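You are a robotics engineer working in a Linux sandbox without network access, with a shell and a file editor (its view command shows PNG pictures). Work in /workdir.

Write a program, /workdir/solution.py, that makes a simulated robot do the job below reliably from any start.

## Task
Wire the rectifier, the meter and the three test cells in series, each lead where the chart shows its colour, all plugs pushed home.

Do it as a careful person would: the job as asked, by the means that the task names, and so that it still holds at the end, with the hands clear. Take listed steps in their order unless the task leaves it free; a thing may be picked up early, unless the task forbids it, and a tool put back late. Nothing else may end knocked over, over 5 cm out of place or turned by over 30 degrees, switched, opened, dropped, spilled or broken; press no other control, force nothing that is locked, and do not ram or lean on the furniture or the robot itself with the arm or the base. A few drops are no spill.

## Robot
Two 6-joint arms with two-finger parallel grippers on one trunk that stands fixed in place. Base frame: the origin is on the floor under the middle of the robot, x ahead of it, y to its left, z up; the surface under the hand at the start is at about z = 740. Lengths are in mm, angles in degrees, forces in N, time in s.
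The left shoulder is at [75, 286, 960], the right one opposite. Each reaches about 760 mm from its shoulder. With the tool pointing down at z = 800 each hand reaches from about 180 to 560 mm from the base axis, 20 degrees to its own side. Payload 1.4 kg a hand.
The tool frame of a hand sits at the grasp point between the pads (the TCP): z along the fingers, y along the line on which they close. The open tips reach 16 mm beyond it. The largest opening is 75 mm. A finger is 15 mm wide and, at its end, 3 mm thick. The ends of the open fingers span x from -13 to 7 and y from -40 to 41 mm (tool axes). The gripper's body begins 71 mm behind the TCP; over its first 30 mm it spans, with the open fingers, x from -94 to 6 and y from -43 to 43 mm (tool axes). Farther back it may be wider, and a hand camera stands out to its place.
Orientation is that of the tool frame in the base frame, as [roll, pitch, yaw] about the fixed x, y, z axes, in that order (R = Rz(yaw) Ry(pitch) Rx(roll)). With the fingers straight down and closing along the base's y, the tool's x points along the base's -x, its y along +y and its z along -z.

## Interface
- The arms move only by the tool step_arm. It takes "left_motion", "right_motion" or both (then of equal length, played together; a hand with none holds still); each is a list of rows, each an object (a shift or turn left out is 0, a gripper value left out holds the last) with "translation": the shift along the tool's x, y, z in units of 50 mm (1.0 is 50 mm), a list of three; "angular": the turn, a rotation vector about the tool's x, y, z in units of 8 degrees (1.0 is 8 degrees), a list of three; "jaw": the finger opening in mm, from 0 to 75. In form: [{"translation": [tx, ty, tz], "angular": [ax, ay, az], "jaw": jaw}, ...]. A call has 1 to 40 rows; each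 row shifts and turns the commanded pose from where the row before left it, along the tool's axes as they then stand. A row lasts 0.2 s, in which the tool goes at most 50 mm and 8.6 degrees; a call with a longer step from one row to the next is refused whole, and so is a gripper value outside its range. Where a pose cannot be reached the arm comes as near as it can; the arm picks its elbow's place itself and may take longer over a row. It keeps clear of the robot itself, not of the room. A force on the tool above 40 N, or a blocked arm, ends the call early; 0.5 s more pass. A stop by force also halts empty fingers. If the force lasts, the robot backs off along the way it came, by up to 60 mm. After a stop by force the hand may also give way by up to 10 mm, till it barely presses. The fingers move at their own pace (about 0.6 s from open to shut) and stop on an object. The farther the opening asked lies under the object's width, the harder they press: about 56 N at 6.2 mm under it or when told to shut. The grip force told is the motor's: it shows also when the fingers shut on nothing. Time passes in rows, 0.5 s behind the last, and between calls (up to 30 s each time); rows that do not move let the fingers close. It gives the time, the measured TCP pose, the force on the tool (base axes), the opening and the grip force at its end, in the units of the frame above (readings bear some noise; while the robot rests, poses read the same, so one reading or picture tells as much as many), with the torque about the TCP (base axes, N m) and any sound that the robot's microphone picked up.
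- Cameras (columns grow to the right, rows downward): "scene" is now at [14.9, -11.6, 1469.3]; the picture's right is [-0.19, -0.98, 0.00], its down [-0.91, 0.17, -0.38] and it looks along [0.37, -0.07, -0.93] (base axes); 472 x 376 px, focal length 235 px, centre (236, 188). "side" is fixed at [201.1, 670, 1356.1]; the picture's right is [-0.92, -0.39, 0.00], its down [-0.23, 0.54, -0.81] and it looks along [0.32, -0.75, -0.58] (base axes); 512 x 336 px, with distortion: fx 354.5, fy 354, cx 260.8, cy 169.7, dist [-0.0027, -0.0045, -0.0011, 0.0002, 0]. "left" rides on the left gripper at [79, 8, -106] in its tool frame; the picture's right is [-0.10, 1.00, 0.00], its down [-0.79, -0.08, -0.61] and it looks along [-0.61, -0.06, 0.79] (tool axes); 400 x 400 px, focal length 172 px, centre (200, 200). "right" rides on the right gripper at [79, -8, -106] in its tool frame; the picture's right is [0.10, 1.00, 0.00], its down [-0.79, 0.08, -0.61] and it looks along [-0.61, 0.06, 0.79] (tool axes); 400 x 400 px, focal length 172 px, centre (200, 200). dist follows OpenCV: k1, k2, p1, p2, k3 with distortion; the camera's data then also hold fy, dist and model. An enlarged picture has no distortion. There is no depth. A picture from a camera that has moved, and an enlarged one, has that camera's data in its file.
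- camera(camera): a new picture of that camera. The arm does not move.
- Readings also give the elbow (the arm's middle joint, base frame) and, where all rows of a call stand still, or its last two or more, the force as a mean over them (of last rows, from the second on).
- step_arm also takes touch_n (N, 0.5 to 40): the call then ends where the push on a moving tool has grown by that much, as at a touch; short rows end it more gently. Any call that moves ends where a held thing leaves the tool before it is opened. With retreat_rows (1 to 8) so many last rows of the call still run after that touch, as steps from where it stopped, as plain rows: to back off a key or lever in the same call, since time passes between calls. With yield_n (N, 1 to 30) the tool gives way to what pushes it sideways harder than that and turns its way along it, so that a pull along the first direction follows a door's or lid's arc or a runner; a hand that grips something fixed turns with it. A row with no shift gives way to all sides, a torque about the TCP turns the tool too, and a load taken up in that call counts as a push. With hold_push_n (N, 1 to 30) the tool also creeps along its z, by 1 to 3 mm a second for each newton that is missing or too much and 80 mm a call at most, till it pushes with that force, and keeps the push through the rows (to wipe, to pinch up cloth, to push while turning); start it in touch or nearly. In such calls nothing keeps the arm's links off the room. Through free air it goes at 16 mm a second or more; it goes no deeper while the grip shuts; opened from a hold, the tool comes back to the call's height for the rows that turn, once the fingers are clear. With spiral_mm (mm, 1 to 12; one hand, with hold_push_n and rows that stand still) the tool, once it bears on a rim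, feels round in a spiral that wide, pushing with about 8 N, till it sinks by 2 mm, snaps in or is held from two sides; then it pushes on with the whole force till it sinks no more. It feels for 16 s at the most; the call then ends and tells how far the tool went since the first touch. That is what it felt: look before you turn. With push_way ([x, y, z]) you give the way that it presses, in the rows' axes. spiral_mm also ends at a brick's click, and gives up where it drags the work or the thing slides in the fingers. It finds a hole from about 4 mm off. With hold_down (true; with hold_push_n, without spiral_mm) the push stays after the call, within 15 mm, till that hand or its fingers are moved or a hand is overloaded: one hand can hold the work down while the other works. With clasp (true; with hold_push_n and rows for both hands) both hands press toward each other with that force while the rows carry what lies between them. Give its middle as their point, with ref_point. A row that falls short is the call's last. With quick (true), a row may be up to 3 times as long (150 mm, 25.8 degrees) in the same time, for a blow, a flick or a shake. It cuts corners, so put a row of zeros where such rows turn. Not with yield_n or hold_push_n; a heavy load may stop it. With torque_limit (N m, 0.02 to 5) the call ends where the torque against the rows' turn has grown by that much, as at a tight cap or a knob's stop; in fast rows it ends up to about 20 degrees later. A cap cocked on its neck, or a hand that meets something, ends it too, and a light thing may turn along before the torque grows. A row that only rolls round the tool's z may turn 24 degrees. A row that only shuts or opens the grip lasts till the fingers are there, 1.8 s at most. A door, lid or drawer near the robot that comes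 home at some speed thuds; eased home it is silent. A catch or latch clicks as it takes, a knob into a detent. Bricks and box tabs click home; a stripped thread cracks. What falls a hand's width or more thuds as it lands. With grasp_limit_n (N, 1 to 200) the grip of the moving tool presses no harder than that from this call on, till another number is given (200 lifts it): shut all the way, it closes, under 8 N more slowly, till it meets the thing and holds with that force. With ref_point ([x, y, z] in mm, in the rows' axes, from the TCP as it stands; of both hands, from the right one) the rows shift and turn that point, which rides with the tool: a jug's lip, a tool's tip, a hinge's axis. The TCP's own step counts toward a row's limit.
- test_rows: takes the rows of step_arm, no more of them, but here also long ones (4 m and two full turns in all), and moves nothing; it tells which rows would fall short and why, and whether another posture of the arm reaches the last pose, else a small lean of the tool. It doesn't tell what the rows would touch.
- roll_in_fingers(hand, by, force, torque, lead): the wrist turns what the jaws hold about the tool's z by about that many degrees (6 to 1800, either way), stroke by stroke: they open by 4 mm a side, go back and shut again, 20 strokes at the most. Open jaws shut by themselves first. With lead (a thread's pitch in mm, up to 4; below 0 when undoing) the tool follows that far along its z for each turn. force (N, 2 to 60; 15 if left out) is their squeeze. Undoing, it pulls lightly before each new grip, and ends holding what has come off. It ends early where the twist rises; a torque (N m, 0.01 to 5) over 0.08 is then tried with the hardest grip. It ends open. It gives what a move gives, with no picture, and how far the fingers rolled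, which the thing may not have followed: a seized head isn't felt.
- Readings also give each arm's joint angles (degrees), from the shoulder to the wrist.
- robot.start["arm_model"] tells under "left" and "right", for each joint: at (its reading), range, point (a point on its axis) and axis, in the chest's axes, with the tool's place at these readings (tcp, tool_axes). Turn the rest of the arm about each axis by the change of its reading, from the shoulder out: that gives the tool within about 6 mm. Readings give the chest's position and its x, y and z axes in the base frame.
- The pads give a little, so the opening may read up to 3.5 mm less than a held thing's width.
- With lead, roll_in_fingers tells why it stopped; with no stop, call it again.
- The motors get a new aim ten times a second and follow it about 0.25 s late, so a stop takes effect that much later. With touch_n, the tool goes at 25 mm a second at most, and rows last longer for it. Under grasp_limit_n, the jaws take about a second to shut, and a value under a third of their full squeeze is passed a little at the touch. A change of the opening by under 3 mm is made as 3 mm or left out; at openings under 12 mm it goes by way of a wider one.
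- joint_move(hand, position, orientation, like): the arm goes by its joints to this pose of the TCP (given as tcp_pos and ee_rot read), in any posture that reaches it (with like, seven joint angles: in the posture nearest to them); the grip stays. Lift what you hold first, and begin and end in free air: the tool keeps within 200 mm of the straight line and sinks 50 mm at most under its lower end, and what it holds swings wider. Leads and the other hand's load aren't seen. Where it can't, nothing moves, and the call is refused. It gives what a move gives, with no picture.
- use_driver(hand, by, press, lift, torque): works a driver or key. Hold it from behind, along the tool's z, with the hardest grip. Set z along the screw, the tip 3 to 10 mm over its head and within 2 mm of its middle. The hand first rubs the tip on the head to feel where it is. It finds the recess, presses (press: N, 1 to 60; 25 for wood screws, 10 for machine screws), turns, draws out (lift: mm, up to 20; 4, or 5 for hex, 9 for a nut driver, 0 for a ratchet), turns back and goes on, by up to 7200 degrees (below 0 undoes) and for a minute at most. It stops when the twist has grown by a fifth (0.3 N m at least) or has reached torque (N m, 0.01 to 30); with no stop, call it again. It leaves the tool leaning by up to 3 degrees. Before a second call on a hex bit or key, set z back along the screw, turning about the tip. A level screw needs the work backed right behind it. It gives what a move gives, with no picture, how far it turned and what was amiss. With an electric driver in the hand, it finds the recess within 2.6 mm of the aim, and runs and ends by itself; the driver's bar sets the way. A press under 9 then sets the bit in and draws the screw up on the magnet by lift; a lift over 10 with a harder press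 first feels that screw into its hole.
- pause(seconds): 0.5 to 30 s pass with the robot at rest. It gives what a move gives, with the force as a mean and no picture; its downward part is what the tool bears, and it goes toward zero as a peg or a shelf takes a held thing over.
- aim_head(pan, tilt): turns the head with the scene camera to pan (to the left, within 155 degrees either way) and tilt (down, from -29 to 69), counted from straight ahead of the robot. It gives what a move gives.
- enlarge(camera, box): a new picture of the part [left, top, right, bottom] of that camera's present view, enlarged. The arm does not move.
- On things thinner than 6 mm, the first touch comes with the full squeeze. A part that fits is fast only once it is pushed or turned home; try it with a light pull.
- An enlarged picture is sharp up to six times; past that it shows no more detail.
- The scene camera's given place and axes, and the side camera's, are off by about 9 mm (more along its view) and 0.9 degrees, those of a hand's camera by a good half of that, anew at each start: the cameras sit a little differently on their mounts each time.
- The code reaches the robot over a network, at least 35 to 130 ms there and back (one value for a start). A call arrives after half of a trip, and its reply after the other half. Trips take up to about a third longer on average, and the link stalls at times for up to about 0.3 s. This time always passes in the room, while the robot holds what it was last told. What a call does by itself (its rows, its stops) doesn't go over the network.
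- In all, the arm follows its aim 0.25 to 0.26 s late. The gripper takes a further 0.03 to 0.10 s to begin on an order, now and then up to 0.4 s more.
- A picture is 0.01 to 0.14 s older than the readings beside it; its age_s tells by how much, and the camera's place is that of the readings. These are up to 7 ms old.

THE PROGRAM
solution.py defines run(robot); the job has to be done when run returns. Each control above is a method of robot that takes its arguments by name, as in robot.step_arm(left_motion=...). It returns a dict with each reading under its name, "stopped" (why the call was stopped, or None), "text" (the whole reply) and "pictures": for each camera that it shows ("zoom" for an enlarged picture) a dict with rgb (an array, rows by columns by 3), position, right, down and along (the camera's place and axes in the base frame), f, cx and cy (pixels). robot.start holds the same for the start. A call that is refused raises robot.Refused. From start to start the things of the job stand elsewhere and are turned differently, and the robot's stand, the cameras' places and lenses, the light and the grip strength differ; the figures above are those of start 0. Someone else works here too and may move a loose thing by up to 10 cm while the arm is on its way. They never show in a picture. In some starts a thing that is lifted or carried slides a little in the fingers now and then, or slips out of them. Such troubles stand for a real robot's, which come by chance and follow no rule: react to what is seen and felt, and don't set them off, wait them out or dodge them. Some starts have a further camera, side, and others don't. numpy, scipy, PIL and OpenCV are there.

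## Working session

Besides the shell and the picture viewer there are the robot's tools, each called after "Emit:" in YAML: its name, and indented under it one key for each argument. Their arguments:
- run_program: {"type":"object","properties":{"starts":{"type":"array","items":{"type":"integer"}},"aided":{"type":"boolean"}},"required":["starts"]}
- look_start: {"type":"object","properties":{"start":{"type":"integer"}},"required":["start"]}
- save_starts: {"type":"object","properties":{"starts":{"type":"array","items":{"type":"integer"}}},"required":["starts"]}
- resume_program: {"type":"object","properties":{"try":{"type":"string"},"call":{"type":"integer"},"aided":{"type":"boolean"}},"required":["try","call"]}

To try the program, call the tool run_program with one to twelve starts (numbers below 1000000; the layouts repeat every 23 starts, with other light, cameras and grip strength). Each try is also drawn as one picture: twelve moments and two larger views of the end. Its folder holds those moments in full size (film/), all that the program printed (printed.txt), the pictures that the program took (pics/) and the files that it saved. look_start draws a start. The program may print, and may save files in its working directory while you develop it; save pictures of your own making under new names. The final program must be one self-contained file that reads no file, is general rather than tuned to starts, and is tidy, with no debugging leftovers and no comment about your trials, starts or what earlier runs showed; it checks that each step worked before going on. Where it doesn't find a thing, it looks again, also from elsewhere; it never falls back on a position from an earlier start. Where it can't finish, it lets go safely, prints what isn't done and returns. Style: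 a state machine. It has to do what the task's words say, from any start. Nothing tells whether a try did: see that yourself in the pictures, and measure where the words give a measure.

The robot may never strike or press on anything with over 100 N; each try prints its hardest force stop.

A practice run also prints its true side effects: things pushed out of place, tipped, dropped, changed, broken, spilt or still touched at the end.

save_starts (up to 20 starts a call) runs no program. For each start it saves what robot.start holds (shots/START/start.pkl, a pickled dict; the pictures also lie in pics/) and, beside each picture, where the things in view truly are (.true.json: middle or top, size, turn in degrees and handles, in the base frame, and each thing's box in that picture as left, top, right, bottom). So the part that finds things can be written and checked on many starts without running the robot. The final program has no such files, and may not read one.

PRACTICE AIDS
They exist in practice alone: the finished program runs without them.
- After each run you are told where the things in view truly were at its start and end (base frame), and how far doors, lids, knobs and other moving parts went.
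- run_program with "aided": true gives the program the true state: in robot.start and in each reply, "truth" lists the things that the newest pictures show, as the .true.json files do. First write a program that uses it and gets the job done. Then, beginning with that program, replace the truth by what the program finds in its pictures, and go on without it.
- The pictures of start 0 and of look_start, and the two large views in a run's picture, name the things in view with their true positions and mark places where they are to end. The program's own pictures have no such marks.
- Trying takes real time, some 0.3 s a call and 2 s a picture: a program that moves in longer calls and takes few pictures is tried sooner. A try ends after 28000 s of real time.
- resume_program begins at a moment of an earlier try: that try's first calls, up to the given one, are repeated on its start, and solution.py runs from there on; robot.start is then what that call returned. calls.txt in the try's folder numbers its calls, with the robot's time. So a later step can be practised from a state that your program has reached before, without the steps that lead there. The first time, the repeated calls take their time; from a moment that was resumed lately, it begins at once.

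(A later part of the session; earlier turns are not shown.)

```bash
        self.row = row
        self.seated = {socket: self.seat_depth(views, wiring, socket) for socket in home}
        middle = row.point(np.mean(BENCH_ALONG), np.mean(BENCH_DEPTH), TABLE_Z + LYING_HEIGHT)
        self.sheet = sheet = Sheet(views, middle, row.rightward, -row.inward,
                                   (np.ptp(BENCH_ALONG) + 40, np.ptp(BENCH_DEPTH) + 60), 1.0)
        height, width = sheet.clear.shape
        self.along, self.depth = row.measure(sheet.place(np.stack(np.meshgrid(np.arange(width), np.arange(height)), -1)))
        table = ((self.along > BENCH_ALONG[0]) & (self.along < BENCH_ALONG[1])
                 & (self.depth > BENCH_DEPTH[0]) & (self.depth < BENCH_DEPTH[1])).astype(np.uint8)
        for socket in home:
            ends = sheet.cell([row.point(SOCKET_SPACING[socket], depth) for depth in (0, HOME_DEPTH - SLEEVE_END)])
            cv2.line(table, *(tuple(np.int32(end)) for end in ends), 0, 18)
        self.cords, self.loose = {}, {}
        for colour, sockets in wiring.items():
            finder = PlugFinder(sheet, colour, 1.0)
            self.cords[colour] = (finder.stain > 0.3) & (table > 0)
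            wanted = len(set(sockets) - home)
            self.loose[colour] = finder.search(table)[:wanted] if wanted else []
        snap("bench", sheet, polys=[p for plugs in self.loose.values() for plug in plugs for p in plug_polys(sheet, plug)])  # dev
        log("bench", "seated", self.seated, *[(p.colour, np.round(row.measure(p.middle)).astype(int).tolist(), round(p.yaw), round(p.score, 2)) for ps in self.loose.values() for p in ps])  # dev
        rims = [(-2.0, z) for z in np.arange(TABLE_Z, PANEL_TOP + 1, 10)] + [(14.0, PANEL_TOP), (JAR_DEPTH, JAR_TOP),
                                                                             (JAR_DEPTH, (PANEL_TOP + JAR_TOP) / 2)]
        self.obstacles = np.array(
            [[*row.point(along, depth, z), 0.0] for along in np.arange(-50, 735, 12.0) for depth, z in rims]
            + [[*row.point(SOCKET_SPACING[socket], depth), BODY_RADIUS] for socket in home
               for depth in np.arange(HOME_DEPTH - SLEEVE_END, 0, 6)])

    def seat_depth(self, views, wiring, socket):
        """How deep a plug of the right colour is seen in a socket, or None."""
        colour = next(colour for colour, sockets in wiring.items() if socket in sockets)
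        guess = plug_at(self.row, SOCKET_SPACING[socket], HOME_DEPTH - 4, SOCKET_Z)
        sheet = Sheet(views, guess.middle, self.row.rightward, -self.row.inward, (70, 130), 0.5)
        plug = PlugFinder(sheet, colour, 1.0).fit(guess, 10, 0)
        along, depth = self.row.measure(plug.point(0))
        snap("seat", sheet, text="%.2f %.1f %.1f" % (plug.score, along - SOCKET_SPACING[socket], depth), polys=plug_polys(sheet, plug)) if SEATS else 0  # dev
        return round(float(depth), 1) if plug.score > 0.2 and abs(along - SOCKET_SPACING[socket]) < 6 else None

    def covered(self, colours, left, right):
        """The area that these leads cover in front of a stretch of the row."""
        strip = (self.along > left) & (self.along < right) & (self.depth > -200)
        return sum(int((self.cords[colour] & strip).sum()) for colour in colours)

    def clutter(self, plug, opening):
        """How much lies where the fingers' ends would come down and close, from 0 to 1."""
        points = plug.frame.world([[-behind, side * left, -3.0] for behind in np.arange(PINCH - 10, PINCH + 10, 2)
                                   for side in (1, -1) for left in np.arange(9.5, opening / 2 + 5)])
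        cells = np.clip(np.round(self.sheet.cell(points)).astype(int), 0, np.array(self.along.shape[::-1]) - 1)
        return np.mean(sum(cords[cells[:, 1], cells[:, 0]] for cords in self.cords.values()) > 0)

    def clearance(self, pose, hull):
        """How far the hand keeps from the devices and the seated plugs, coming down to a pose."""
        return min(((pose.shifted(rise * UP).local(self.obstacles[:, :3]) @ hull[:, :3].T + hull[:, 3]).max(axis=1)
                    - self.obstacles[:, 3]).min() for rise in (0, 15, 30))


@dataclass
class Move:
    """A hand takes a plug to a socket or, if there is none, lays it down so far along the row."""
    hand: Hand
    plug: Plug
    along: float
    socket: int = None
    rest_to: int = 0  # 1 or -1: the lead is lifted whole, and laid out to the right or to the left
    cost: float = 0.0
    tilt: float = WORK_TILT
    skew: float = 0.0
    opening: float = 30.0


class Planner:
    """Chooses the next moves. Short leads go first, as the long one will lie across them."""

    GRASPS = [(tilt, skew) for tilt in (WORK_TILT, 42.0, 34.0, 20.0, 0.0) for skew in (0, 12, -12, 24, -24, 40, -40)]

    def __init__(self, hands, row, wiring):
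        self.hands, self.row, self.wiring = hands, row, wiring
        self.long = max(wiring, key=lambda colour: np.ptp(SOCKET_SPACING[list(wiring[colour])]))
        self.hulls = {opening: hand_hull(opening) for opening in (30.0, 21.0)}
        self.failures = []
        self.tested = {}

    def choose(self, bench, home):
        """The moves to make together: one, or one for each end of the long lead. Empty if there is none."""
        self.bench, self.home = bench, home
        missing = {colour: [k for k in sockets if k not in home] for colour, sockets in self.wiring.items()}
        short = [colour for colour in missing if missing[colour] and colour != self.long]
        begun = [colour for colour in short if len(missing[colour]) == 1]
        fresh = [colour for colour in short if colour not in begun]
        blockers = {colour: [other for other in fresh if other != colour
                             and bench.covered([other], *self.stretch(colour)) > 60] for colour in fresh}
        for goals in ([goal for colour in begun for goal in self.last_goals(colour, missing[colour][0])],
                      [goal for colour in fresh if not blockers[colour] for goal in self.first_goals(colour)],
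                      [goal for colour in set(sum(blockers.values(), [])) for goal in self.parking_goals(colour, fresh)],
                      [goal for colour in fresh for goal in self.first_goals(colour)]):
            move = self.cheapest(goals)
            if move:
                return [move]
        if len(missing[self.long]) == 1:
            moves = [self.cheapest(self.last_goals(self.long, missing[self.long][0]))]
        else:
            ends = sorted(bench.loose[self.long], key=lambda plug: -plug.middle[1])
            moves = [self.cheapest(self.goals_for(plug, socket, 0, [hand]))
                     for plug, socket, hand in zip(ends, missing[self.long], self.hands) if len(ends) == 2]
        return [move for move in moves if move]

    def stretch(self, colour):
        left, right = SOCKET_SPACING[list(self.wiring[colour])]
        return left - 22, right + 22

    def ends(self, colour):
        """A loose lead's plugs, each with the side (1 for right) on which its U curves away."""
        plugs = self.bench.loose[colour]
        if len(plugs) < 2:
            return []
        leftward = np.cross(UP, bearing(plugs[0].yaw) + bearing(plugs[1].yaw))
        return list(zip(sorted(plugs, key=lambda plug: -plug.point(SLEEVE_END) @ leftward), (1, -1)))

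    def goals_for(self, plug, socket, rest_to, hands):
        """Ways to get a plug to a socket: straight there, or laid down on the way."""
        along = SOCKET_SPACING[socket]
        for hand in hands:
            yield Move(hand, plug, along, socket, rest_to)
            yield Move(hand, plug, along, None, rest_to, cost=10)
            if rest_to:
                between = self.row.measure(np.zeros(3))[0] - rest_to * LEAD_WIDTH / 2
                yield Move(hand, plug, between, None, rest_to, cost=20)

    def first_goals(self, colour):
        return [goal for plug, rest_to in self.ends(colour)
                for goal in self.goals_for(plug, self.wiring[colour][rest_to < 0], rest_to, self.hands)]

    def last_goals(self, colour, socket):
        return [goal for plug in self.bench.loose[colour] for goal in self.goals_for(plug, socket, 0, self.hands)]

    def parking_goals(self, colour, fresh):
        """Places for a lead that is in the way: free, and clear of the other loose leads' sockets."""
        others = [other for other in self.wiring if other != colour]
        taken = [self.stretch(other) for other in others if other != self.long]
        aim = np.mean(self.stretch(colour))
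        for left in np.arange(BENCH_ALONG[0] + 45, BENCH_ALONG[1] - 45 - LEAD_WIDTH, 25):
            stretch = (left - 30, left + LEAD_WIDTH + 30)
            if all(stretch[1] < low or stretch[0] > high for low, high in taken):
                cost = self.bench.covered(others, *stretch) / 100 + abs(left - aim) / 100
                for (plug, rest_to), hand in itertools.product(self.ends(colour), self.hands):
                    yield Move(hand, plug, left + LEAD_WIDTH * (rest_to < 0), None, rest_to, cost)

    def cheapest(self, goals):
        """Of all the grasps for these goals, the best one that the arm can carry out."""
        moves, costs = [], {}
        for goal, (tilt, skew) in itertools.product(goals, self.GRASPS):
            if goal.socket is not None and tilt < WORK_TILT - 5:
                continue
            key = (id(goal.plug), goal.hand, tilt, skew)
            if key not in costs:
                costs[key] = min(self.grasp_cost(goal.hand, goal.plug, tilt, skew, opening) for opening in self.hulls)
            cost, opening = costs[key]
            if cost < np.inf:
                stretching = max(0.0, 60 - goal.hand.side * self.row.point(goal.along)[1]) / 30
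                moves.append(replace(goal, cost=goal.cost + cost + stretching, tilt=tilt, skew=skew, opening=opening))
        for move in sorted(moves, key=lambda move: move.cost):
            grasp = holding(move.plug, move.tilt, move.skew)
            if (self.reachable(move.hand, *self.route(move))
                    and self.reachable(move.hand, grasp.shifted(HOVER * UP), grasp)):
                log("plan", move.hand.name, move.plug.colour, np.round(self.row.measure(move.plug.middle)), round(move.plug.yaw), "->", move.along, move.socket, "rest", move.rest_to, "cost", move.cost, "tilt", move.tilt, "skew", move.skew, "jaw", move.opening)  # dev
                return move
        return None

    def grasp_cost(self, hand, plug, tilt, skew, opening):
        clearance = self.bench.clearance(holding(plug, tilt, skew), self.hulls[opening])
        if clearance < 0 or hand.side * plug.middle[1] < -130:
            return np.inf, opening
        failed = sum(4 + 4 * (move.hand is hand) + 4 * (move.tilt == tilt and move.skew == skew)
                     for move in self.failures if np.linalg.norm(move.plug.middle - plug.middle) < 15)
        return (abs(tilt - WORK_TILT) / 5 + (skew / 16) ** 2 + (30 - opening) / 9 + max(0.0, 8 - clearance)
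                + 25 * self.bench.clutter(plug, opening) + failed), opening

    def route(self, move):
        """The poses that a move has to reach once it holds its plug."""
        goal = (plug_at(self.row, move.along, LAY_DEPTH) if move.socket is None
                else plug_at(self.row, move.along, HOME_DEPTH + 12, SOCKET_Z))
        end = holding(goal, move.tilt)
        return [*laying_out(self.row, move, end.axes), end]

    def reachable(self, hand, *poses):
        key = (hand, *(np.round(np.r_[pose.place, 100 * pose.axes.ravel()]).tobytes() for pose in poses))
        if key not in self.tested:
            self.tested[key] = hand.reaches(*poses)
        return self.tested[key]


def laying_out(row, move, axes):
    """The poses that lower a hanging lead so that it takes its U shape again before the sockets."""
    if not move.rest_to:
        return []
    inner = move.along + move.rest_to * 47
    return [Pose(row.point(inner, -25, HANG_Z), axes), Pose(row.point(inner, -25, TOUCH_Z), axes),
            Pose(row.point(move.along, -115, TABLE_Z + 62), axes)]

EOF
cat > src/e_job.py <<'EOF'

# ---------------------------------------------------------------------------------- the job

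HEAD_AIMS = ((-8, 56), (-8, 50), (0, 60), (-16, 56))
MOST_MOVES = 45
CARRY_Z = TABLE_Z + 95
PUSH_FORCES = (2, 4, 6, 8, 10, 12, 14, 16, 18, 20)
SEARCH = ((0, 0), (0, 0), (0, 1.8), (0, -1.8), (1.8, 0), (-1.8, 0), (0, 3.2), (0, -3.2))  # (right, up)


class State(Enum):
    PREPARE = auto()
    FIND_ROW = auto()
    CALIBRATE = auto()
    READ_CHART = auto()
    SURVEY = auto()
    PLAN = auto()
    PICK = auto()
    CARRY = auto()
    INSERT = auto()
    LAY_DOWN = auto()
    RECOVER = auto()
    FINISH = auto()
    DONE = auto()


class Job:
    """The state machine. Each state's method does one step, checks it and names the next state."""

    def __init__(self, robot):
        self.robot = robot
        self.hands = [Hand(robot, name) for name in ("left", "right")]
        self.head_aims = itertools.cycle(HEAD_AIMS)
        self.head = self.head_error = None
        self.row = self.wiring = self.planner = self.bench = None
        self.home = set()
        self.moves = []
        self.moves_made = self.setbacks = 0

    def run(self):
        state = State.PREPARE
        while state is not State.DONE:
            try:
                log("==", state.name, dev_time())  # dev
                state = getattr(self, state.name.lower())()
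            except (Trouble, self.robot.Refused) as trouble:
                print(f"{state.name}: {trouble}")
                log("TROUBLE", state.name, trouble)  # dev
                self.setbacks += 1
                state = State.DONE if state is State.FINISH else State.FINISH if self.setbacks > 20 else State.RECOVER

    # ------------------------------------------------------------------------------ states

    def prepare(self):
        """Parks the hands and finds where their cameras sit, by the look of the fingers."""
        for hand in self.hands:
            hand.travel(Pose(np.array([330.0, 300 * hand.side, TRAVEL_Z]), tool_axes(0, 20)))
            shots = []
            for opening in (60, 20):
                hand.set_jaw(opening)
                shots.append((hand.look(box=[140, 130, 260, 250]), hand.opening))
            shift = find_camera_shift(shots)
            if shift is None:
                raise Trouble(f"the {hand.name} camera does not show its fingers")
            hand.camera_shift = hand.camera_shift + shift
            self.park(hand)
        return State.FIND_ROW

    def find_row(self):
        """Finds the sockets with the head camera."""
        self.turn_head()
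        seen = self.row_from_head(Row(np.array([520.0, 260.0, SOCKET_Z]), 0.0))
        self.row = Row(seen.start + (SOCKET_Z - seen.point(ROW_MIDDLE)[2]) * UP, seen.yaw)
        self.row.start[2] = SOCKET_Z
        return State.CALIBRATE

    def calibrate(self):
        """Looks at the sockets from many poses, which tells the arms' offsets and the row's true place."""
        seen_row, sightings = self.row, []
        middle = self.row.measure(np.zeros(3))[0]
        spans = ((20.0, min(middle + 20, 300.0)), (SOCKET_SPACING[-1] - 20, middle + 40))
        for hand, span in zip(self.hands, spans):
            for stations in (((-150, 830, 38, 0),), ((-115, 900, 20, 15), (-75, 797, 38, 0))):
                for along, (depth, z, tilt, yaw) in itertools.product(np.linspace(*span, 3), stations):
                    pose = Pose(self.row.point(along, depth, z), tool_axes(self.row.yaw - hand.side * yaw, tilt))
                    if hand.reaches(pose):
                        hand.travel(pose, height=z + 30 if sightings and sightings[-1].hand is hand else TRAVEL_Z, jaw=75)
                        sightings += self.sight(hand, along)
                span = span[::-1]
                if sightings:
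                    self.row, misses = calibrate(self.hands, sightings, seen_row)
            self.park(hand)
            if sum(seen.hand is hand and np.median(miss) < 3 for seen, miss in zip(sightings, misses)) < 5:
                raise Trouble(f"the {hand.name} camera did not find the sockets")
        self.align_head()
        return State.READ_CHART

    def read_chart(self):
        corners = [self.row.point(along, 190, TABLE_Z + rise) for along in (0, 2 * ROW_MIDDLE) for rise in (120, 420)]
        self.wiring = read_wiring(self.look_from_head(corners), self.row)
        if self.wiring is None:
            raise Trouble("the chart cannot be read")
        self.planner = Planner(self.hands, self.row, self.wiring)
        return State.SURVEY

    def survey(self):
        """Looks over the bench with the hands out of the way, and checks the seated plugs."""
        for hand in self.hands:
            self.park(hand)
        self.bench = Bench(self.bench_views(self.row), self.row, self.wiring, self.home)
        return State.PLAN

    def plan(self):
        if len(self.home) == len(SOCKET_NAMES) or self.moves_made >= MOST_MOVES:
            return State.FINISH
        self.moves = self.planner.choose(self.bench, self.home)
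        if not self.moves:
            self.turn_head()
            self.align_head()
            raise Trouble("no loose plug is both in sight and in reach")
        self.moves_made += 1
        return State.PICK

    def pick(self):
        """Grips the plug of each move. None is lifted till all are held."""
        for move in self.moves:
            try:
                self.grasp(move)
            except Trouble:
                self.planner.failures.append(move)
                raise
        return State.CARRY

    def carry(self):
        move = self.moves[0]
        hand = move.hand
        axes = tool_axes(self.row.yaw, hand.grip.tilt)
        lifted = hand.pose.raised_to(CARRY_Z)
        if move.rest_to:
            hanging, *lowering = laying_out(self.row, move, axes)
            along, depth = self.row.measure(lifted.place)
            hand.move(lifted, Pose(self.row.point(along, max(depth, -110), HANG_Z), axes), hanging)
            self.robot.pause(seconds=2)
            self.check_hold(hand)
            hand.move(*lowering, pace=15.0)
        else:
            depth = LAY_DEPTH if move.socket is None else -30
            ahead = self.tip_at(hand, self.row.point(move.along, depth))
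            hand.move(lifted, ahead.raised_to(CARRY_Z), ahead, pace=25.0)
        self.check_hold(hand)
        return State.LAY_DOWN if move.socket is None else State.INSERT

    def insert(self):
        """Lines the pin up with its hole and pushes it home; after a miss, aims anew."""
        move = self.moves[0]
        hand, socket = move.hand, move.socket
        for right, up in SEARCH:
            hole = self.line_up(hand, socket, right * self.row.rightward + up * UP)
            if self.push_home(hand, socket, hole):
                self.home.add(socket)
                self.let_go(hand)
                return self.next_move()
        raise Trouble(f"the {hand.grip.colour} plug does not go into {SOCKET_NAMES[socket]}")

    def lay_down(self):
        move = self.moves[0]
        self.put_down(move.hand, move.along)
        return self.next_move()

    def recover(self):
        """Puts down what is held, and starts again from the last thing known for sure."""
        self.moves = []
        self.free_hands()
        return State.PREPARE if self.planner is None else State.SURVEY

    def finish(self):
        missing = [name for socket, name in enumerate(SOCKET_NAMES) if socket not in self.home]
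        print("Not plugged in: " + ", ".join(missing) if missing else "All leads are plugged in as the chart shows.")
        self.free_hands()
        return State.DONE

    def next_move(self):
        self.moves.pop(0)
        return State.CARRY if self.moves else State.SURVEY

    # ------------------------------------------------------------------------------ looking

    def turn_head(self):
        pan, tilt = next(self.head_aims)
        self.robot.aim_head(pan=pan, tilt=tilt)
        self.head = View(self.robot.camera(camera="scene")["pictures"]["scene"])
        self.head_error = Pose(np.zeros(3), np.eye(3))

    def look_from_head(self, points):
        box = zoom_box(self.head_error @ self.head.camera, self.head.lens, points)
        reply = self.robot.enlarge(camera="scene", box=box)
        view = View(reply["pictures"]["zoom"])
        view.camera = self.head_error @ view.camera
        dev_look(None, reply, view)  # dev
        return view

    def bench_views(self, row, margin=25):
        borders = np.linspace(*BENCH_ALONG, 4)
        return [self.look_from_head([row.point(along, depth, z) for along in (left - margin, right + margin)
                                     for depth, z in ((BENCH_DEPTH[0] - margin, TABLE_Z), (margin, SOCKET_Z))])
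                for left, right in zip(borders, borders[1:])]

    def row_from_head(self, guess):
        seen = find_row(self.bench_views(guess, 70), guess)
        if seen is None:
            raise Trouble("the head camera does not show the sockets")
        return seen

    def align_head(self):
        """Corrects the head camera's place so that it sees the row where the hands found it."""
        self.head_error = self.row.frame() @ self.row_from_head(self.row).frame().inverse() @ self.head_error

    def sight(self, hand, along):
        near = np.flatnonzero(np.abs(SOCKET_SPACING - along) < 215)
        view = hand.look([self.row.point(SOCKET_SPACING[k] + side, 0, SOCKET_Z + side) for k in near for side in (-45, 45)])
        found, rays = sight_sockets([view], self.row, near, (-15, 15), np.arange(-5e-4, 5.5e-4, 1e-4), (45, 45))
        return [Sighting(hand, hand.readings, found, rays @ view.tool.axes)] if len(found) >= 3 else []

    def refind(self, hand, plug, floor, reach, turn):
        """Finds a plug again with the hand camera, taking the table to be at this height."""
        plug = replace(plug, middle=np.r_[plug.middle[:2], floor + LYING_HEIGHT])
        half = np.array([22 + reach, 50 + reach])
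        view = hand.look(plug.middle + (half * [[1, 1], [1, -1], [-1, 1], [-1, -1]]) @ plug.frame.axes.T[[1, 0]])
        sheet = Sheet([view], plug.middle, bearing(plug.yaw - 90), -bearing(plug.yaw), 2 * half, 0.5)
        found = PlugFinder(sheet, plug.colour, 0.7).fit(plug, reach, turn, pull=0.001)
        snap("plug", sheet, text="%.2f" % found.score, polys=plug_polys(sheet, found))  # dev
        log(" refind", "shift", (found.middle - plug.middle) @ plug.frame.axes, "yaw", wrapped(found.yaw - plug.yaw), "score", found.score, dev_truth(found.colour, found.frame))  # dev
        if found.score < LEAST_SCORE:
            raise Trouble(f"the {plug.colour} plug is not where it was")
        return found

    def look_at_tip(self, hand, around):
        offsets = np.array([[-around, -around], [around, around], [-around, around], [around, -around]])
        return hand.look(hand.tip + offsets @ [self.row.rightward, UP])

    def check_hold(self, hand):
        if not 8.0 < hand.opening < 12.8:
            raise Trouble(f"the {hand.name} hand does not hold a plug by its body ({hand.opening} mm)")

    # ------------------------------------------------------------------------------ handling

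    def park(self, hand):
        pose = Pose(np.array([260.0, 520 * hand.side - 40, TABLE_Z + 260]), tool_axes(0, 0))
        if np.linalg.norm(hand.pose.place - pose.place) > 30:
            hand.travel(pose)

    def tip_at(self, hand, point):
        """The tool's pose that has the held plug level, square to the panels, with its tip here."""
        axes = tool_axes(self.row.yaw, hand.grip.tilt)
        return Pose(point - axes @ hand.grip.tip, axes)

    def touch_down(self, hand, pose):
        """Lowers the hand onto the table near this pose. Gives the table's height as felt."""
        for below in (5, 9, 13):
            target = pose.shifted(-below * UP)
            hand.move(target, pace=10.0, touching=True)
            log(" touch", below, "above target", hand.pose.place - target.place, "floor", hand.pose.place[2] - FINGER_DROP)  # dev
            if hand.pose.place[2] > target.place[2] + 2.2:
                return hand.pose.place[2] - FINGER_DROP
        raise Trouble(f"the {hand.name} hand does not feel the table")

    def grasp(self, move):
        """Closes in on a plug under the hand camera's guidance, and grips it with the fingers on the table."""
        hand, plug = move.hand, move.plug
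        hand.travel(holding(plug, move.tilt, move.skew).shifted(HOVER * UP), jaw=50)
        plug = self.refind(hand, plug, hand.floor, 24, 18)
        above = holding(plug, move.tilt, move.skew).shifted(22 * UP)
        hand.move(above, jaw=move.opening, pace=20.0)
        hand.settle(above, 2.0)
        plug = self.refind(hand, plug, hand.floor, 7, 6)
        for _ in range(3):
            pose = holding(plug, move.tilt, move.skew)
            hand.settle(pose.shifted(14 * UP), 1.5)
            floor = self.touch_down(hand, pose)
            if floor > hand.floor + 7:
                raise Trouble(f"the {hand.name} hand came down on something")
            plug = self.refind(hand, plug, floor, 10, 6)
            forward, left, _ = (holding(plug, move.tilt, move.skew).place - hand.pose.place) @ plug.frame.axes
            log(" off", forward, left)  # dev
            if abs(forward) < 4.5 and abs(left) < 4.5:
                break
            hand.move(hand.pose.shifted(14 * UP), pace=10.0, touching=True)
        else:
            raise Trouble(f"the {hand.name} hand cannot close in on the {plug.colour} plug")
        hand.floor = (hand.floor + floor) / 2
        hand.move(hand.pose.shifted(-1.0 * UP), pace=10.0, touching=True)
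        hand.set_jaw(0)
        tool = hand.pose
        tip = Pose(plug.point(PINCH), tool_axes(plug.yaw + move.skew, 0)).world([-PINCH, 0, 0])
        hand.grip = Grip(plug.colour, tool.local(tip) * [1, 0, 1], tool.tilt)
        log(" grip", hand.grip, hand.opening)  # dev
        self.check_hold(hand)

    def line_up(self, hand, socket, bias):
        """Measures the grip, and brings the tip just before the hole. Gives the point to push at."""
        inward, hole = self.row.inward, self.row.holes()[socket]
        hand.settle(self.tip_at(hand, hole - 18 * inward - 12 * UP), 2.0, hand.grip.tip)
        self.check_hold(hand)
        view = self.look_at_tip(hand, 34)
        grip, score = fit_grip(view, hand.grip, 6, 12)
        log(" fit_grip", grip.tip - hand.grip.tip, "tilt", hand.grip.tilt, grip.tilt, "roll", grip.roll, "score", score, dev_truth(grip.colour, view.tool @ grip.frame))  # dev
        if score < 0.25 or not 31 < grip.tilt < 52:
            raise Trouble(f"the {grip.colour} plug sits badly in the fingers")
        hand.grip = grip
        for reach in (8, 3, 2, 2):
            seen = find_hole(view, grip, hole, self.row.yaw, SOCKET_DISCS[socket], reach)
            log(" hole", None if seen is None else seen - hole, "tip", hand.tip - hole, dev_truth(grip.colour, view.tool @ grip.frame))  # dev
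            if seen is None and reach == 8:
                raise Trouble(f"the socket {SOCKET_NAMES[socket]} is not to be seen")
            hole = hole if seen is None else seen
            if np.linalg.norm(np.cross(hole + bias - hand.tip, inward)) < 1.0:
                break
            hand.settle(self.tip_at(hand, hole + bias - 8 * inward), 0.9, grip.tip)
            view = self.look_at_tip(hand, 20)
        return hole + bias

    def push_home(self, hand, socket, hole):
        """Pushes ever harder along the hole. True once the plug snaps in; else draws it back."""
        inward = self.row.inward

        def depth():
            return (hand.tip - hole) @ inward

        for aim in (-2, 1, 4, 7, 10):
            hand.move(self.tip_at(hand, hole + aim * inward), pace=5.0, touching=True)
            log(" approach", aim, hand.tip - hole)  # dev
            if depth() < aim - 2:
                break
        touched = depth()
        for force in PUSH_FORCES:
            reply = hand.move(self.tip_at(hand, hole + (depth() + 2) * inward), pace=5.0, push=force * inward)
            log(" push", force, hand.tip - hole, np.degrees(hand.pose.turn_to(self.tip_at(hand, hole))), hand.opening, reply["stopped"], "SNAP" if "snap" in reply["text"] else "")  # dev
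            if force == 4:  # dev
                view = self.look_at_tip(hand, 20)  # dev
                seen = find_hole(view, hand.grip, hand.tip, self.row.yaw, SOCKET_DISCS[socket], 5)  # dev
                log(" check", None if seen is None else seen - hand.tip, dev_truth(hand.grip.colour, view.tool @ hand.grip.frame))  # dev
            if "snap" in reply["text"]:
                return True
            if reply["stopped"] or (force >= 10 and depth() < min(touched, 3) + 5.5):
                break
        hand.move(self.tip_at(hand, hole + min(depth() - 8, touched - 5) * inward), pace=5.0, touching=True)
        return False

    def let_go(self, hand):
        """Takes the load off, opens the fingers and draws them out backward."""
        hand.move(hand.pose.shifted(-3 * self.row.inward), pace=8.0, touching=True)
        hand.set_jaw(26)
        hand.grip = None
        here = hand.pose
        hand.move(here.shifted(-45 * here.axes[:, 2]), pace=15.0)

    def put_down(self, hand, along):
        pose = self.tip_at(hand, self.row.point(along, LAY_DEPTH, hand.floor + LYING_HEIGHT))
        hand.settle(pose.shifted(15 * UP), 3.0)
        hand.move(pose.shifted(-3 * UP), pace=8.0, touching=True)
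        hand.set_jaw(26)
        hand.grip = None
        hand.move(hand.pose.shifted(50 * UP), pace=15.0)

    def free_hands(self):
        """Lays down the plugs that are still held, lifts the hands off and parks them."""
        for hand in self.hands:
            if hand.grip and hand.opening > 2 and hand.pose.place[2] > hand.floor + FINGER_DROP + 10:
                along = self.row.measure(hand.tip)[0]
                hand.move(self.tip_at(hand, self.row.point(along, LAY_DEPTH, hand.tip[2])), pace=15.0)
                self.put_down(hand, along)
            hand.grip = None
            hand.set_jaw(max(26, hand.opening))
            self.park(hand)


def run(robot):
    Job(robot).run()
EOF
python3 - <<'EOF'
a=open('src/a_geometry.py').read()
a=a.replace('''    def turn_to(self, other):''','''    def raised_to(self, z):
        return self.shifted(max(0.0, z - self.place[2]) * UP)

    def turn_to(self, other):''')
a=a.replace('''

class Trouble''','''HAND_LENS = (172.0, np.array([400.0, 400.0]))  # focal length and picture size, in pixels


class Trouble''')
open('src/a_geometry.py','w').write(a)
b=open('src/b_vision.py').read()
i=b.index('    def box(self');j=b.index('class Sheet')
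b=b[:i].rstrip()+'''


def zoom_box(camera, lens, points):
    """The part of a camera's picture, of the picture's own shape, that holds these points."""
    focal, size = lens
    local = camera.local(points)
    pixels = np.clip(local[:, :2] / np.maximum(local[:, 2:], 1.0) * focal + size / 2, 0, size)
    half = size / 2 * np.clip((np.ptp(pixels, axis=0) / size).max(), 1 / 6, 1)
    middle = np.clip((pixels.min(axis=0) + pixels.max(axis=0)) / 2, half, size - half)
    return [int(round(edge)) for edge in (*(middle - half), *(middle + half))]


'''+b[j:]
b=b.replace('''    def pixel(self, points):''','''    @property
    def lens(self):
        return self.focal, np.array(self.rgb.shape[1::-1], float)

    def pixel(self, points):''')
b=b.replace('''    return best[1], best[0]
''','''    snap("grip", sheet, text="%.2f" % best[0], polys=[sheet.cell((view.tool @ best[1].frame).world(p)) for p in plug_rings(best[1].roll)[:2]])  # dev
    return best[1], best[0]
''')
open('src/b_vision.py','w').write(b)
EOF
cat > devrun.py <<'EOF'

# ---- dev run hooks
MOVES=True; SEATS=True; TRUTH=[[]]; T0=[time.time(),0.0]; LOOKS=[]
def dev_time(): return 'real %.0f sim %.0f snap %d'%(time.time()-T0[0],T0[1],len(SNAPS))
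def dev_reply(hand,reply):
    T0[1]=reply['time']
    heard=[l for l in reply['text'].split('\n') if 'heard' in l]
    if heard or reply['stopped']: log('  !!',hand.name,heard,reply['stopped'])
def dev_look(hand,reply,view):
    if reply.get('truth'): TRUTH[0]=reply['truth']
def dev_truth(colour,frame):
    ps=[t for t in TRUTH[0] if t['name']==colour+' plug']
    if not ps: return ''
    c=frame.world([-28,0,0]);t=min(ps,key=lambda t:np.linalg.norm(np.array(t['centre'])-c))
    yaw=np.degrees(np.arctan2(frame.axes[1,0],frame.axes[0,0]))
    return '| true-est %s dyaw %.0f tilt %s estpitch %.0f'%(np.round(np.array(t['centre'])-c,1),wrapped(t['yaw']+90-yaw),t['tilt'],np.degrees(np.arcsin(frame.axes[2,0])))
_snap=snap
def snap(*a,**k):
    _snap(*a,**k);tag,im=SNAPS[-1]
    cv2.imwrite('s%03d_%s.jpg'%(len(SNAPS)-1,tag),im[...,::-1],[cv2.IMWRITE_JPEG_QUALITY,88]);SNAPS[-1]=(tag,None)
_run=run
def run(robot):
    LOG[0]=open('log.txt','w',buffering=1);T0[0]=time.time()
    try: _run(robot)
    except Exception:
        import traceback;log(traceback.format_exc());raise
    log('END',dev_time())
EOF
cat > build.py <<'EOF'
import sys,glob,re
text=''.join(open(f).read() for f in sorted(glob.glob('src/[a-e]_*.py')))
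if sys.argv[1:2]==['final']:
    text=''.join(l for l in text.splitlines(True) if not l.rstrip().endswith('# dev'))
    text=re.sub(r'\n{4,}','\n\n\n',text)
else:
    text+=open('dev.py').read()+open('devrun.py').read()+''.join(open(f).read() for f in sys.argv[1:])
open('solution.py','w').write(text);compile(text,'s','exec');print(len(text.splitlines()),'lines')
EOF
python3 build.py; python3 -c "
import pickle
s=pickle.load(open('shots/0/start.pkl','rb'));print([k for k in s]);print(s['arm_model']['left'].keys(), s['chest axes'])
import solution as S
class R: start=s
h=S.Hand(R,'left');print(h.pose,h.mount,h.chain.limits)
"
```

```text
1422 lines
['stopped', 'text', 'time', 'left_tcp_pos', 'left_ee_rot', 'left_ft_force', 'left_ft_torque', 'left_gripper_width', 'left_finger_force', 'left_joint angles', 'left_elbow', 'right_tcp_pos', 'right_ee_rot', 'right_ft_force', 'right_ft_torque', 'right_gripper_width', 'right_finger_force', 'right_joint angles', 'right_elbow', 'chest position', 'chest axes', 'head pan, tilt', 'pictures', 'arm_model']
dict_keys(['at', 'range', 'point', 'axis', 'slides', 'tcp', 'tool_axes']) [[1.0, 0.0, 0.0], [0.0, 1.0, 0.0], [0.0, 0.0, 1.0]]
Pose(place=array([ 264.5,   66. , 1000.4]), axes=array([[-1.  ,  0.  ,  0.  ],
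       [ 0.  ,  1.  , -0.01],
       [-0.  , -0.01, -1.  ]])) Pose(place=array([  79.05,    7.41, -106.22]), axes=array([[-0.1 , -0.79, -0.61],
       [ 1.  , -0.08, -0.06],
       [-0.  , -0.61,  0.79]])) [[-2.58  3.02]
 [-1.54  2.06]
 [ 0.03  3.05]
 [-1.54  1.54]
 [ 0.03  3.11]
 [-2.06  2.06]]
```

Emit:
run_program:
  starts: [0,3,9]
  aided: true

```text
start 0: the program ran to its end; ended at 347 s after 310 calls; force stops 0; side effects: none; picture: runs/015_start0/film.png
truly, at the start (base frame, mm): red lead middle [322.0, 43.0, 743.0]; red plug middle [408.0, 66.0, 746.0], turned -101.0 degrees; red plug middle [392.0, -12.0, 746.0], turned -101.0 degrees; yellow lead middle [328.0, 192.0, 743.0]; yellow plug middle [413.0, 220.0, 746.0], turned -98.0 degrees; yellow plug middle [401.0, 141.0, 746.0], turned -98.0 degrees; green lead middle [252.0, -296.0, 743.0]; green plug middle [310.0, -228.0, 746.0], turned -66.0 degrees; green plug middle [342.0, -301.0, 746.0], turned -66.0 degrees; blue lead middle [344.0, -92.0, 743.0]; blue plug middle [426.0, -57.0, 746.0], turned -94.0 degrees; blue plug middle [422.0, -137.0, 746.0], turned -94.0 degrees; black lead middle [200.0, -76.0, 633.0]; black plug middle [313.0, -400.0, 746.0], turned -117.0 degrees; black plug middle [301.0, 259.0, 746.0], turned -56.0 degrees
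truly, at the end (base frame, mm): red lead middle [322.0, 43.0, 743.0]; red plug middle [408.0, 66.0, 746.0], turned -101.0 degrees; red plug middle [392.0, -12.0, 746.0], turned -101.0 degrees; yellow lead middle [328.0, 192.0, 743.0]; yellow plug middle [413.0, 220.0, 746.0], turned -98.0 degrees; yellow plug middle [401.0, 141.0, 746.0], turned -98.0 degrees; green lead middle [252.0, -296.0, 743.0]; green plug middle [310.0, -228.0, 746.0], turned -66.0 degrees; green plug middle [342.0, -301.0, 746.0], turned -66.0 degrees; blue lead middle [317.0, -484.0, 743.0]; blue plug middle [396.0, -446.0, 746.0], turned -92.0 degrees; blue plug middle [398.0, -523.0, 746.0], turned -90.0 degrees; black lead middle [200.0, -76.0, 633.0]; black plug middle [313.0, -400.0, 746.0], turned -117.0 degrees; black plug middle [301.0, 259.0, 746.0], turned -56.0 degrees
PICK: the green plug is not where it was
PICK: the green plug is not where it was
RECOVER: the right arm did not get to [ 260. -560. 1000.]
RECOVER: the right arm did not get to [ 260. -560. 1000.]
RECOVER: the right arm did not get to [ 260. -560. 1000.]
RECOVER: the right arm did not get to [ 260. -560. 1000.]
RECOVER: the right arm did not get to [ 260. -560. 1000.]
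RECOVER: the right arm did not get to [ 260. -560. 1000.]
RECOVER: the right arm did not get to [ 260. -560. 1000.]
RECOVER: the right arm did not get to [ 260. -560. 1000.]
RECOVER: the right arm did not get to [ 260. -560. 1000.]
RECOVER: the right arm did not get to [ 260. -560. 1000.]
RECOVER: the right arm did not get to [ 260. -560. 1000.]
RECOVER: the right arm did not get to [ 260. -560. 1000.]
RECOVER: the right arm did not get to [ 260. -560. 1000.]
RECOVER: the right arm did not get to [ 260. -560. 1000.]
RECOVER: the right arm did not get to [ 260. -560. 1000.]
RECOVER: the right arm did not get to [ 260. -560. 1000.]
RECOVER: the right arm did not get to [ 260. -560. 1000.]
RECOVER: the right arm did not get to [ 260. -560. 1000.]
RECOVER: the right arm did not get to [ 260. -560. 1000.]
Not plugged in: rectifier -, rectifier +, meter IN, meter OUT, cell A +, cell A -, cell B +, cell B -, cell C +, cell C -
FINISH: the right arm did not get to [ 260. -560. 1000.]

start 3: the program ran to its end; ended at 482 s after 344 calls; force stops 0; side effects: none; picture: runs/015_start3/film.png
truly, at the start (base frame, mm): red lead middle [379.0, 87.0, 744.0]; red plug middle [467.0, 110.0, 746.0], turned -102.0 degrees; red plug middle [449.0, 31.0, 746.0], turned -102.0 degrees; yellow lead middle [392.0, 104.0, 743.0]; yellow plug middle [471.0, 146.0, 746.0], turned -89.0 degrees; yellow plug middle [473.0, 66.0, 746.0], turned -88.0 degrees; green lead middle [317.0, -331.0, 743.0]; green plug middle [385.0, -273.0, 746.0], turned -76.0 degrees; green plug middle [404.0, -351.0, 746.0], turned -76.0 degrees; blue lead middle [375.0, -173.0, 743.0]; blue plug middle [460.0, -142.0, 746.0], turned -97.0 degrees; blue plug middle [450.0, -222.0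, 746.0], turned -97.0 degrees; black lead middle [243.0, -67.0, 634.0]; black plug middle [376.0, -386.0, 746.0], turned -104.0 degrees; black plug middle [324.0, 283.0, 746.0], turned -61.0 degrees
truly, at the end (base frame, mm): red lead middle [379.0, 87.0, 744.0]; red plug middle [467.0, 110.0, 746.0], turned -102.0 degrees; red plug middle [449.0, 31.0, 746.0], turned -102.0 degrees; yellow lead middle [393.0, 103.0, 743.0]; yellow plug middle [471.0, 146.0, 746.0], turned -89.0 degrees; yellow plug middle [475.0, 68.0, 746.0], turned -85.0 degrees; green lead middle [317.0, -331.0, 743.0]; green plug middle [385.0, -273.0, 746.0], turned -76.0 degrees; green plug middle [404.0, -351.0, 746.0], turned -76.0 degrees; blue lead middle [375.0, -173.0, 743.0]; blue plug middle [460.0, -142.0, 746.0], turned -97.0 degrees; blue plug middle [450.0, -222.0, 746.0], turned -97.0 degrees; black lead middle [243.0, -67.0, 634.0]; black plug middle [376.0, -386.0, 746.0], turned -104.0 degrees; black plug middle [324.0, 283.0, 746.0], turned -61.0 degrees
PICK: the right hand came down on something
PICK: the right hand came down on something
PICK: the right hand came down on something
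PICK: the right hand came down on something
PICK: the right arm cannot reach [475.  67. 930.]
PICK: the right hand came down on something
PICK: the right hand came down on something
PICK: the right hand came down on something
PICK: the right hand came down on something
PICK: the right arm cannot reach [475.  67. 930.]
PICK: the right hand came down on something
PICK: the right hand came down on something
PICK: the right hand came down on something
PICK: the right hand came down on something
PICK: the right hand came down on something
PICK: the right hand came down on something
RECOVER: the right arm cannot reach [496.  65. 930.]
RECOVER: the right arm cannot reach [496.  65. 930.]
RECOVER: the right arm cannot reach [496.  65. 930.]
RECOVER: the right arm cannot reach [496.  65. 930.]
RECOVER: the right arm cannot reach [496.  64. 930.]
Not plugged in: rectifier -, rectifier +, meter IN, meter OUT, cell A +, cell A -, cell B +, cell B -, cell C +, cell C -
FINISH: the right arm cannot reach [496.  64. 930.]

start 9: the program ran to its end; ended at 448 s after 332 calls; force stops 0; side effects: none; picture: runs/015_start9/film.png
truly, at the start (base frame, mm): red lead middle [419.0, 21.0, 743.0]; red plug middle [500.0, 54.0, 746.0], turned -92.0 degrees; red plug middle [498.0, -26.0, 746.0], turned -92.0 degrees; yellow lead middle [396.0, 284.0, 743.0]; yellow plug middle [485.0, 295.0, 746.0], turned -110.0 degrees; yellow plug middle [458.0, 219.0, 746.0], turned -110.0 degrees; green lead middle [391.0, -215.0, 743.0]; green plug middle [474.0, -184.0, 746.0], turned -97.0 degrees; green plug middle [465.0, -264.0, 746.0], turned -97.0 degrees; blue lead middle [314.0, -72.0, 743.0]; blue plug middle [379.0, -15.0, 746.0], turned -79.0 degrees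; blue plug middle [404.0, -90.0, 746.0], turned -76.0 degrees; black lead middle [278.0, -7.0, 714.0]; black plug middle [478.0, -337.0, 746.0], turned -85.0 degrees; black plug middle [378.0, 367.0, 746.0], turned -72.0 degrees
truly, at the end (base frame, mm): red lead middle [419.0, 21.0, 743.0]; red plug middle [500.0, 54.0, 746.0], turned -92.0 degrees; red plug middle [498.0, -26.0, 746.0], turned -92.0 degrees; yellow lead middle [396.0, 284.0, 743.0]; yellow plug middle [485.0, 295.0, 746.0], turned -110.0 degrees; yellow plug middle [458.0, 219.0, 746.0], turned -110.0 degrees; green lead middle [391.0, -215.0, 743.0]; green plug middle [474.0, -184.0, 746.0], turned -97.0 degrees; green plug middle [465.0, -264.0, 746.0], turned -97.0 degrees; blue lead middle [314.0, -72.0, 743.0]; blue plug middle [379.0, -15.0, 746.0], turned -79.0 degrees; blue plug middle [404.0, -90.0, 746.0], turned -76.0 degrees; black lead middle [278.0, -7.0, 714.0]; black plug middle [478.0, -337.0, 746.0], turned -85.0 degrees; black plug middle [378.0, 367.0, 746.0], turned -72.0 degrees
g outside); the commanded pose is now the measured one
PREPARE: the right arm stopped: stopped in row 11 (right hand): the arm was blocked (forearm on something outside); the commanded pose is now the measured one
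PREPARE: the right arm stopped: stopped in row 11 (right hand): the arm was blocked (forearm on something outside); the commanded pose is now the measured one
PREPARE: the right arm stopped: stopped in row 11 (right hand): the arm was blocked; the commanded pose is now the measured one
PREPARE: the right arm stopped: stopped in row 11 (right hand): the arm was blocked (forearm on something outside); the commanded pose is now the measured one
PREPARE: the right arm stopped: stopped in row 11 (right hand): the arm was blocked (forearm on something outside); the commanded pose is now the measured one
PREPARE: the right arm stopped: stopped in row 11 (right hand): the arm was blocked (forearm on something outside); the commanded pose is now the measured one
PREPARE: the right arm stopped: stopped in row 11 (right hand): the arm was blocked (forearm on something outside); the commanded pose is now the measured one
PREPARE: the right arm stopped: stopped in row 10 (right hand): the arm was blocked (forearm on something outside); the commanded pose is now the measured one
PREPARE: the right arm stopped: stopped in row 10 (right hand): the arm was blocked (forearm on something outside); the commanded pose is now the measured one
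PREPARE: the right arm stopped: stopped in row 11 (right hand): the arm was blocked (forearm on something outside); the commanded pose is now the measured one
PREPARE: the right arm stopped: stopped in row 11 (right hand): the arm was blocked (forearm on something outside); the commanded pose is now the measured one
PREPARE: the right arm stopped: stopped in row 11 (right hand): the arm was blocked (forearm on something outside); the commanded pose is now the measured one
PREPARE: the right arm stopped: stopped in row 12 (right hand): the arm was blocked; the commanded pose is now the measured one
PREPARE: the right arm stopped: stopped in row 11 (right hand): the arm was blocked (forearm on something outside); the commanded pose is now the measured one
PREPARE: the right arm stopped: stopped in row 11 (right hand): the arm was blocked (forearm on something outside); the commanded pose is now the measured one
Not plugged in: rectifier -, rectifier +, meter IN, meter OUT, cell A +, cell A -, cell B +, cell B -, cell C +, cell C -
```

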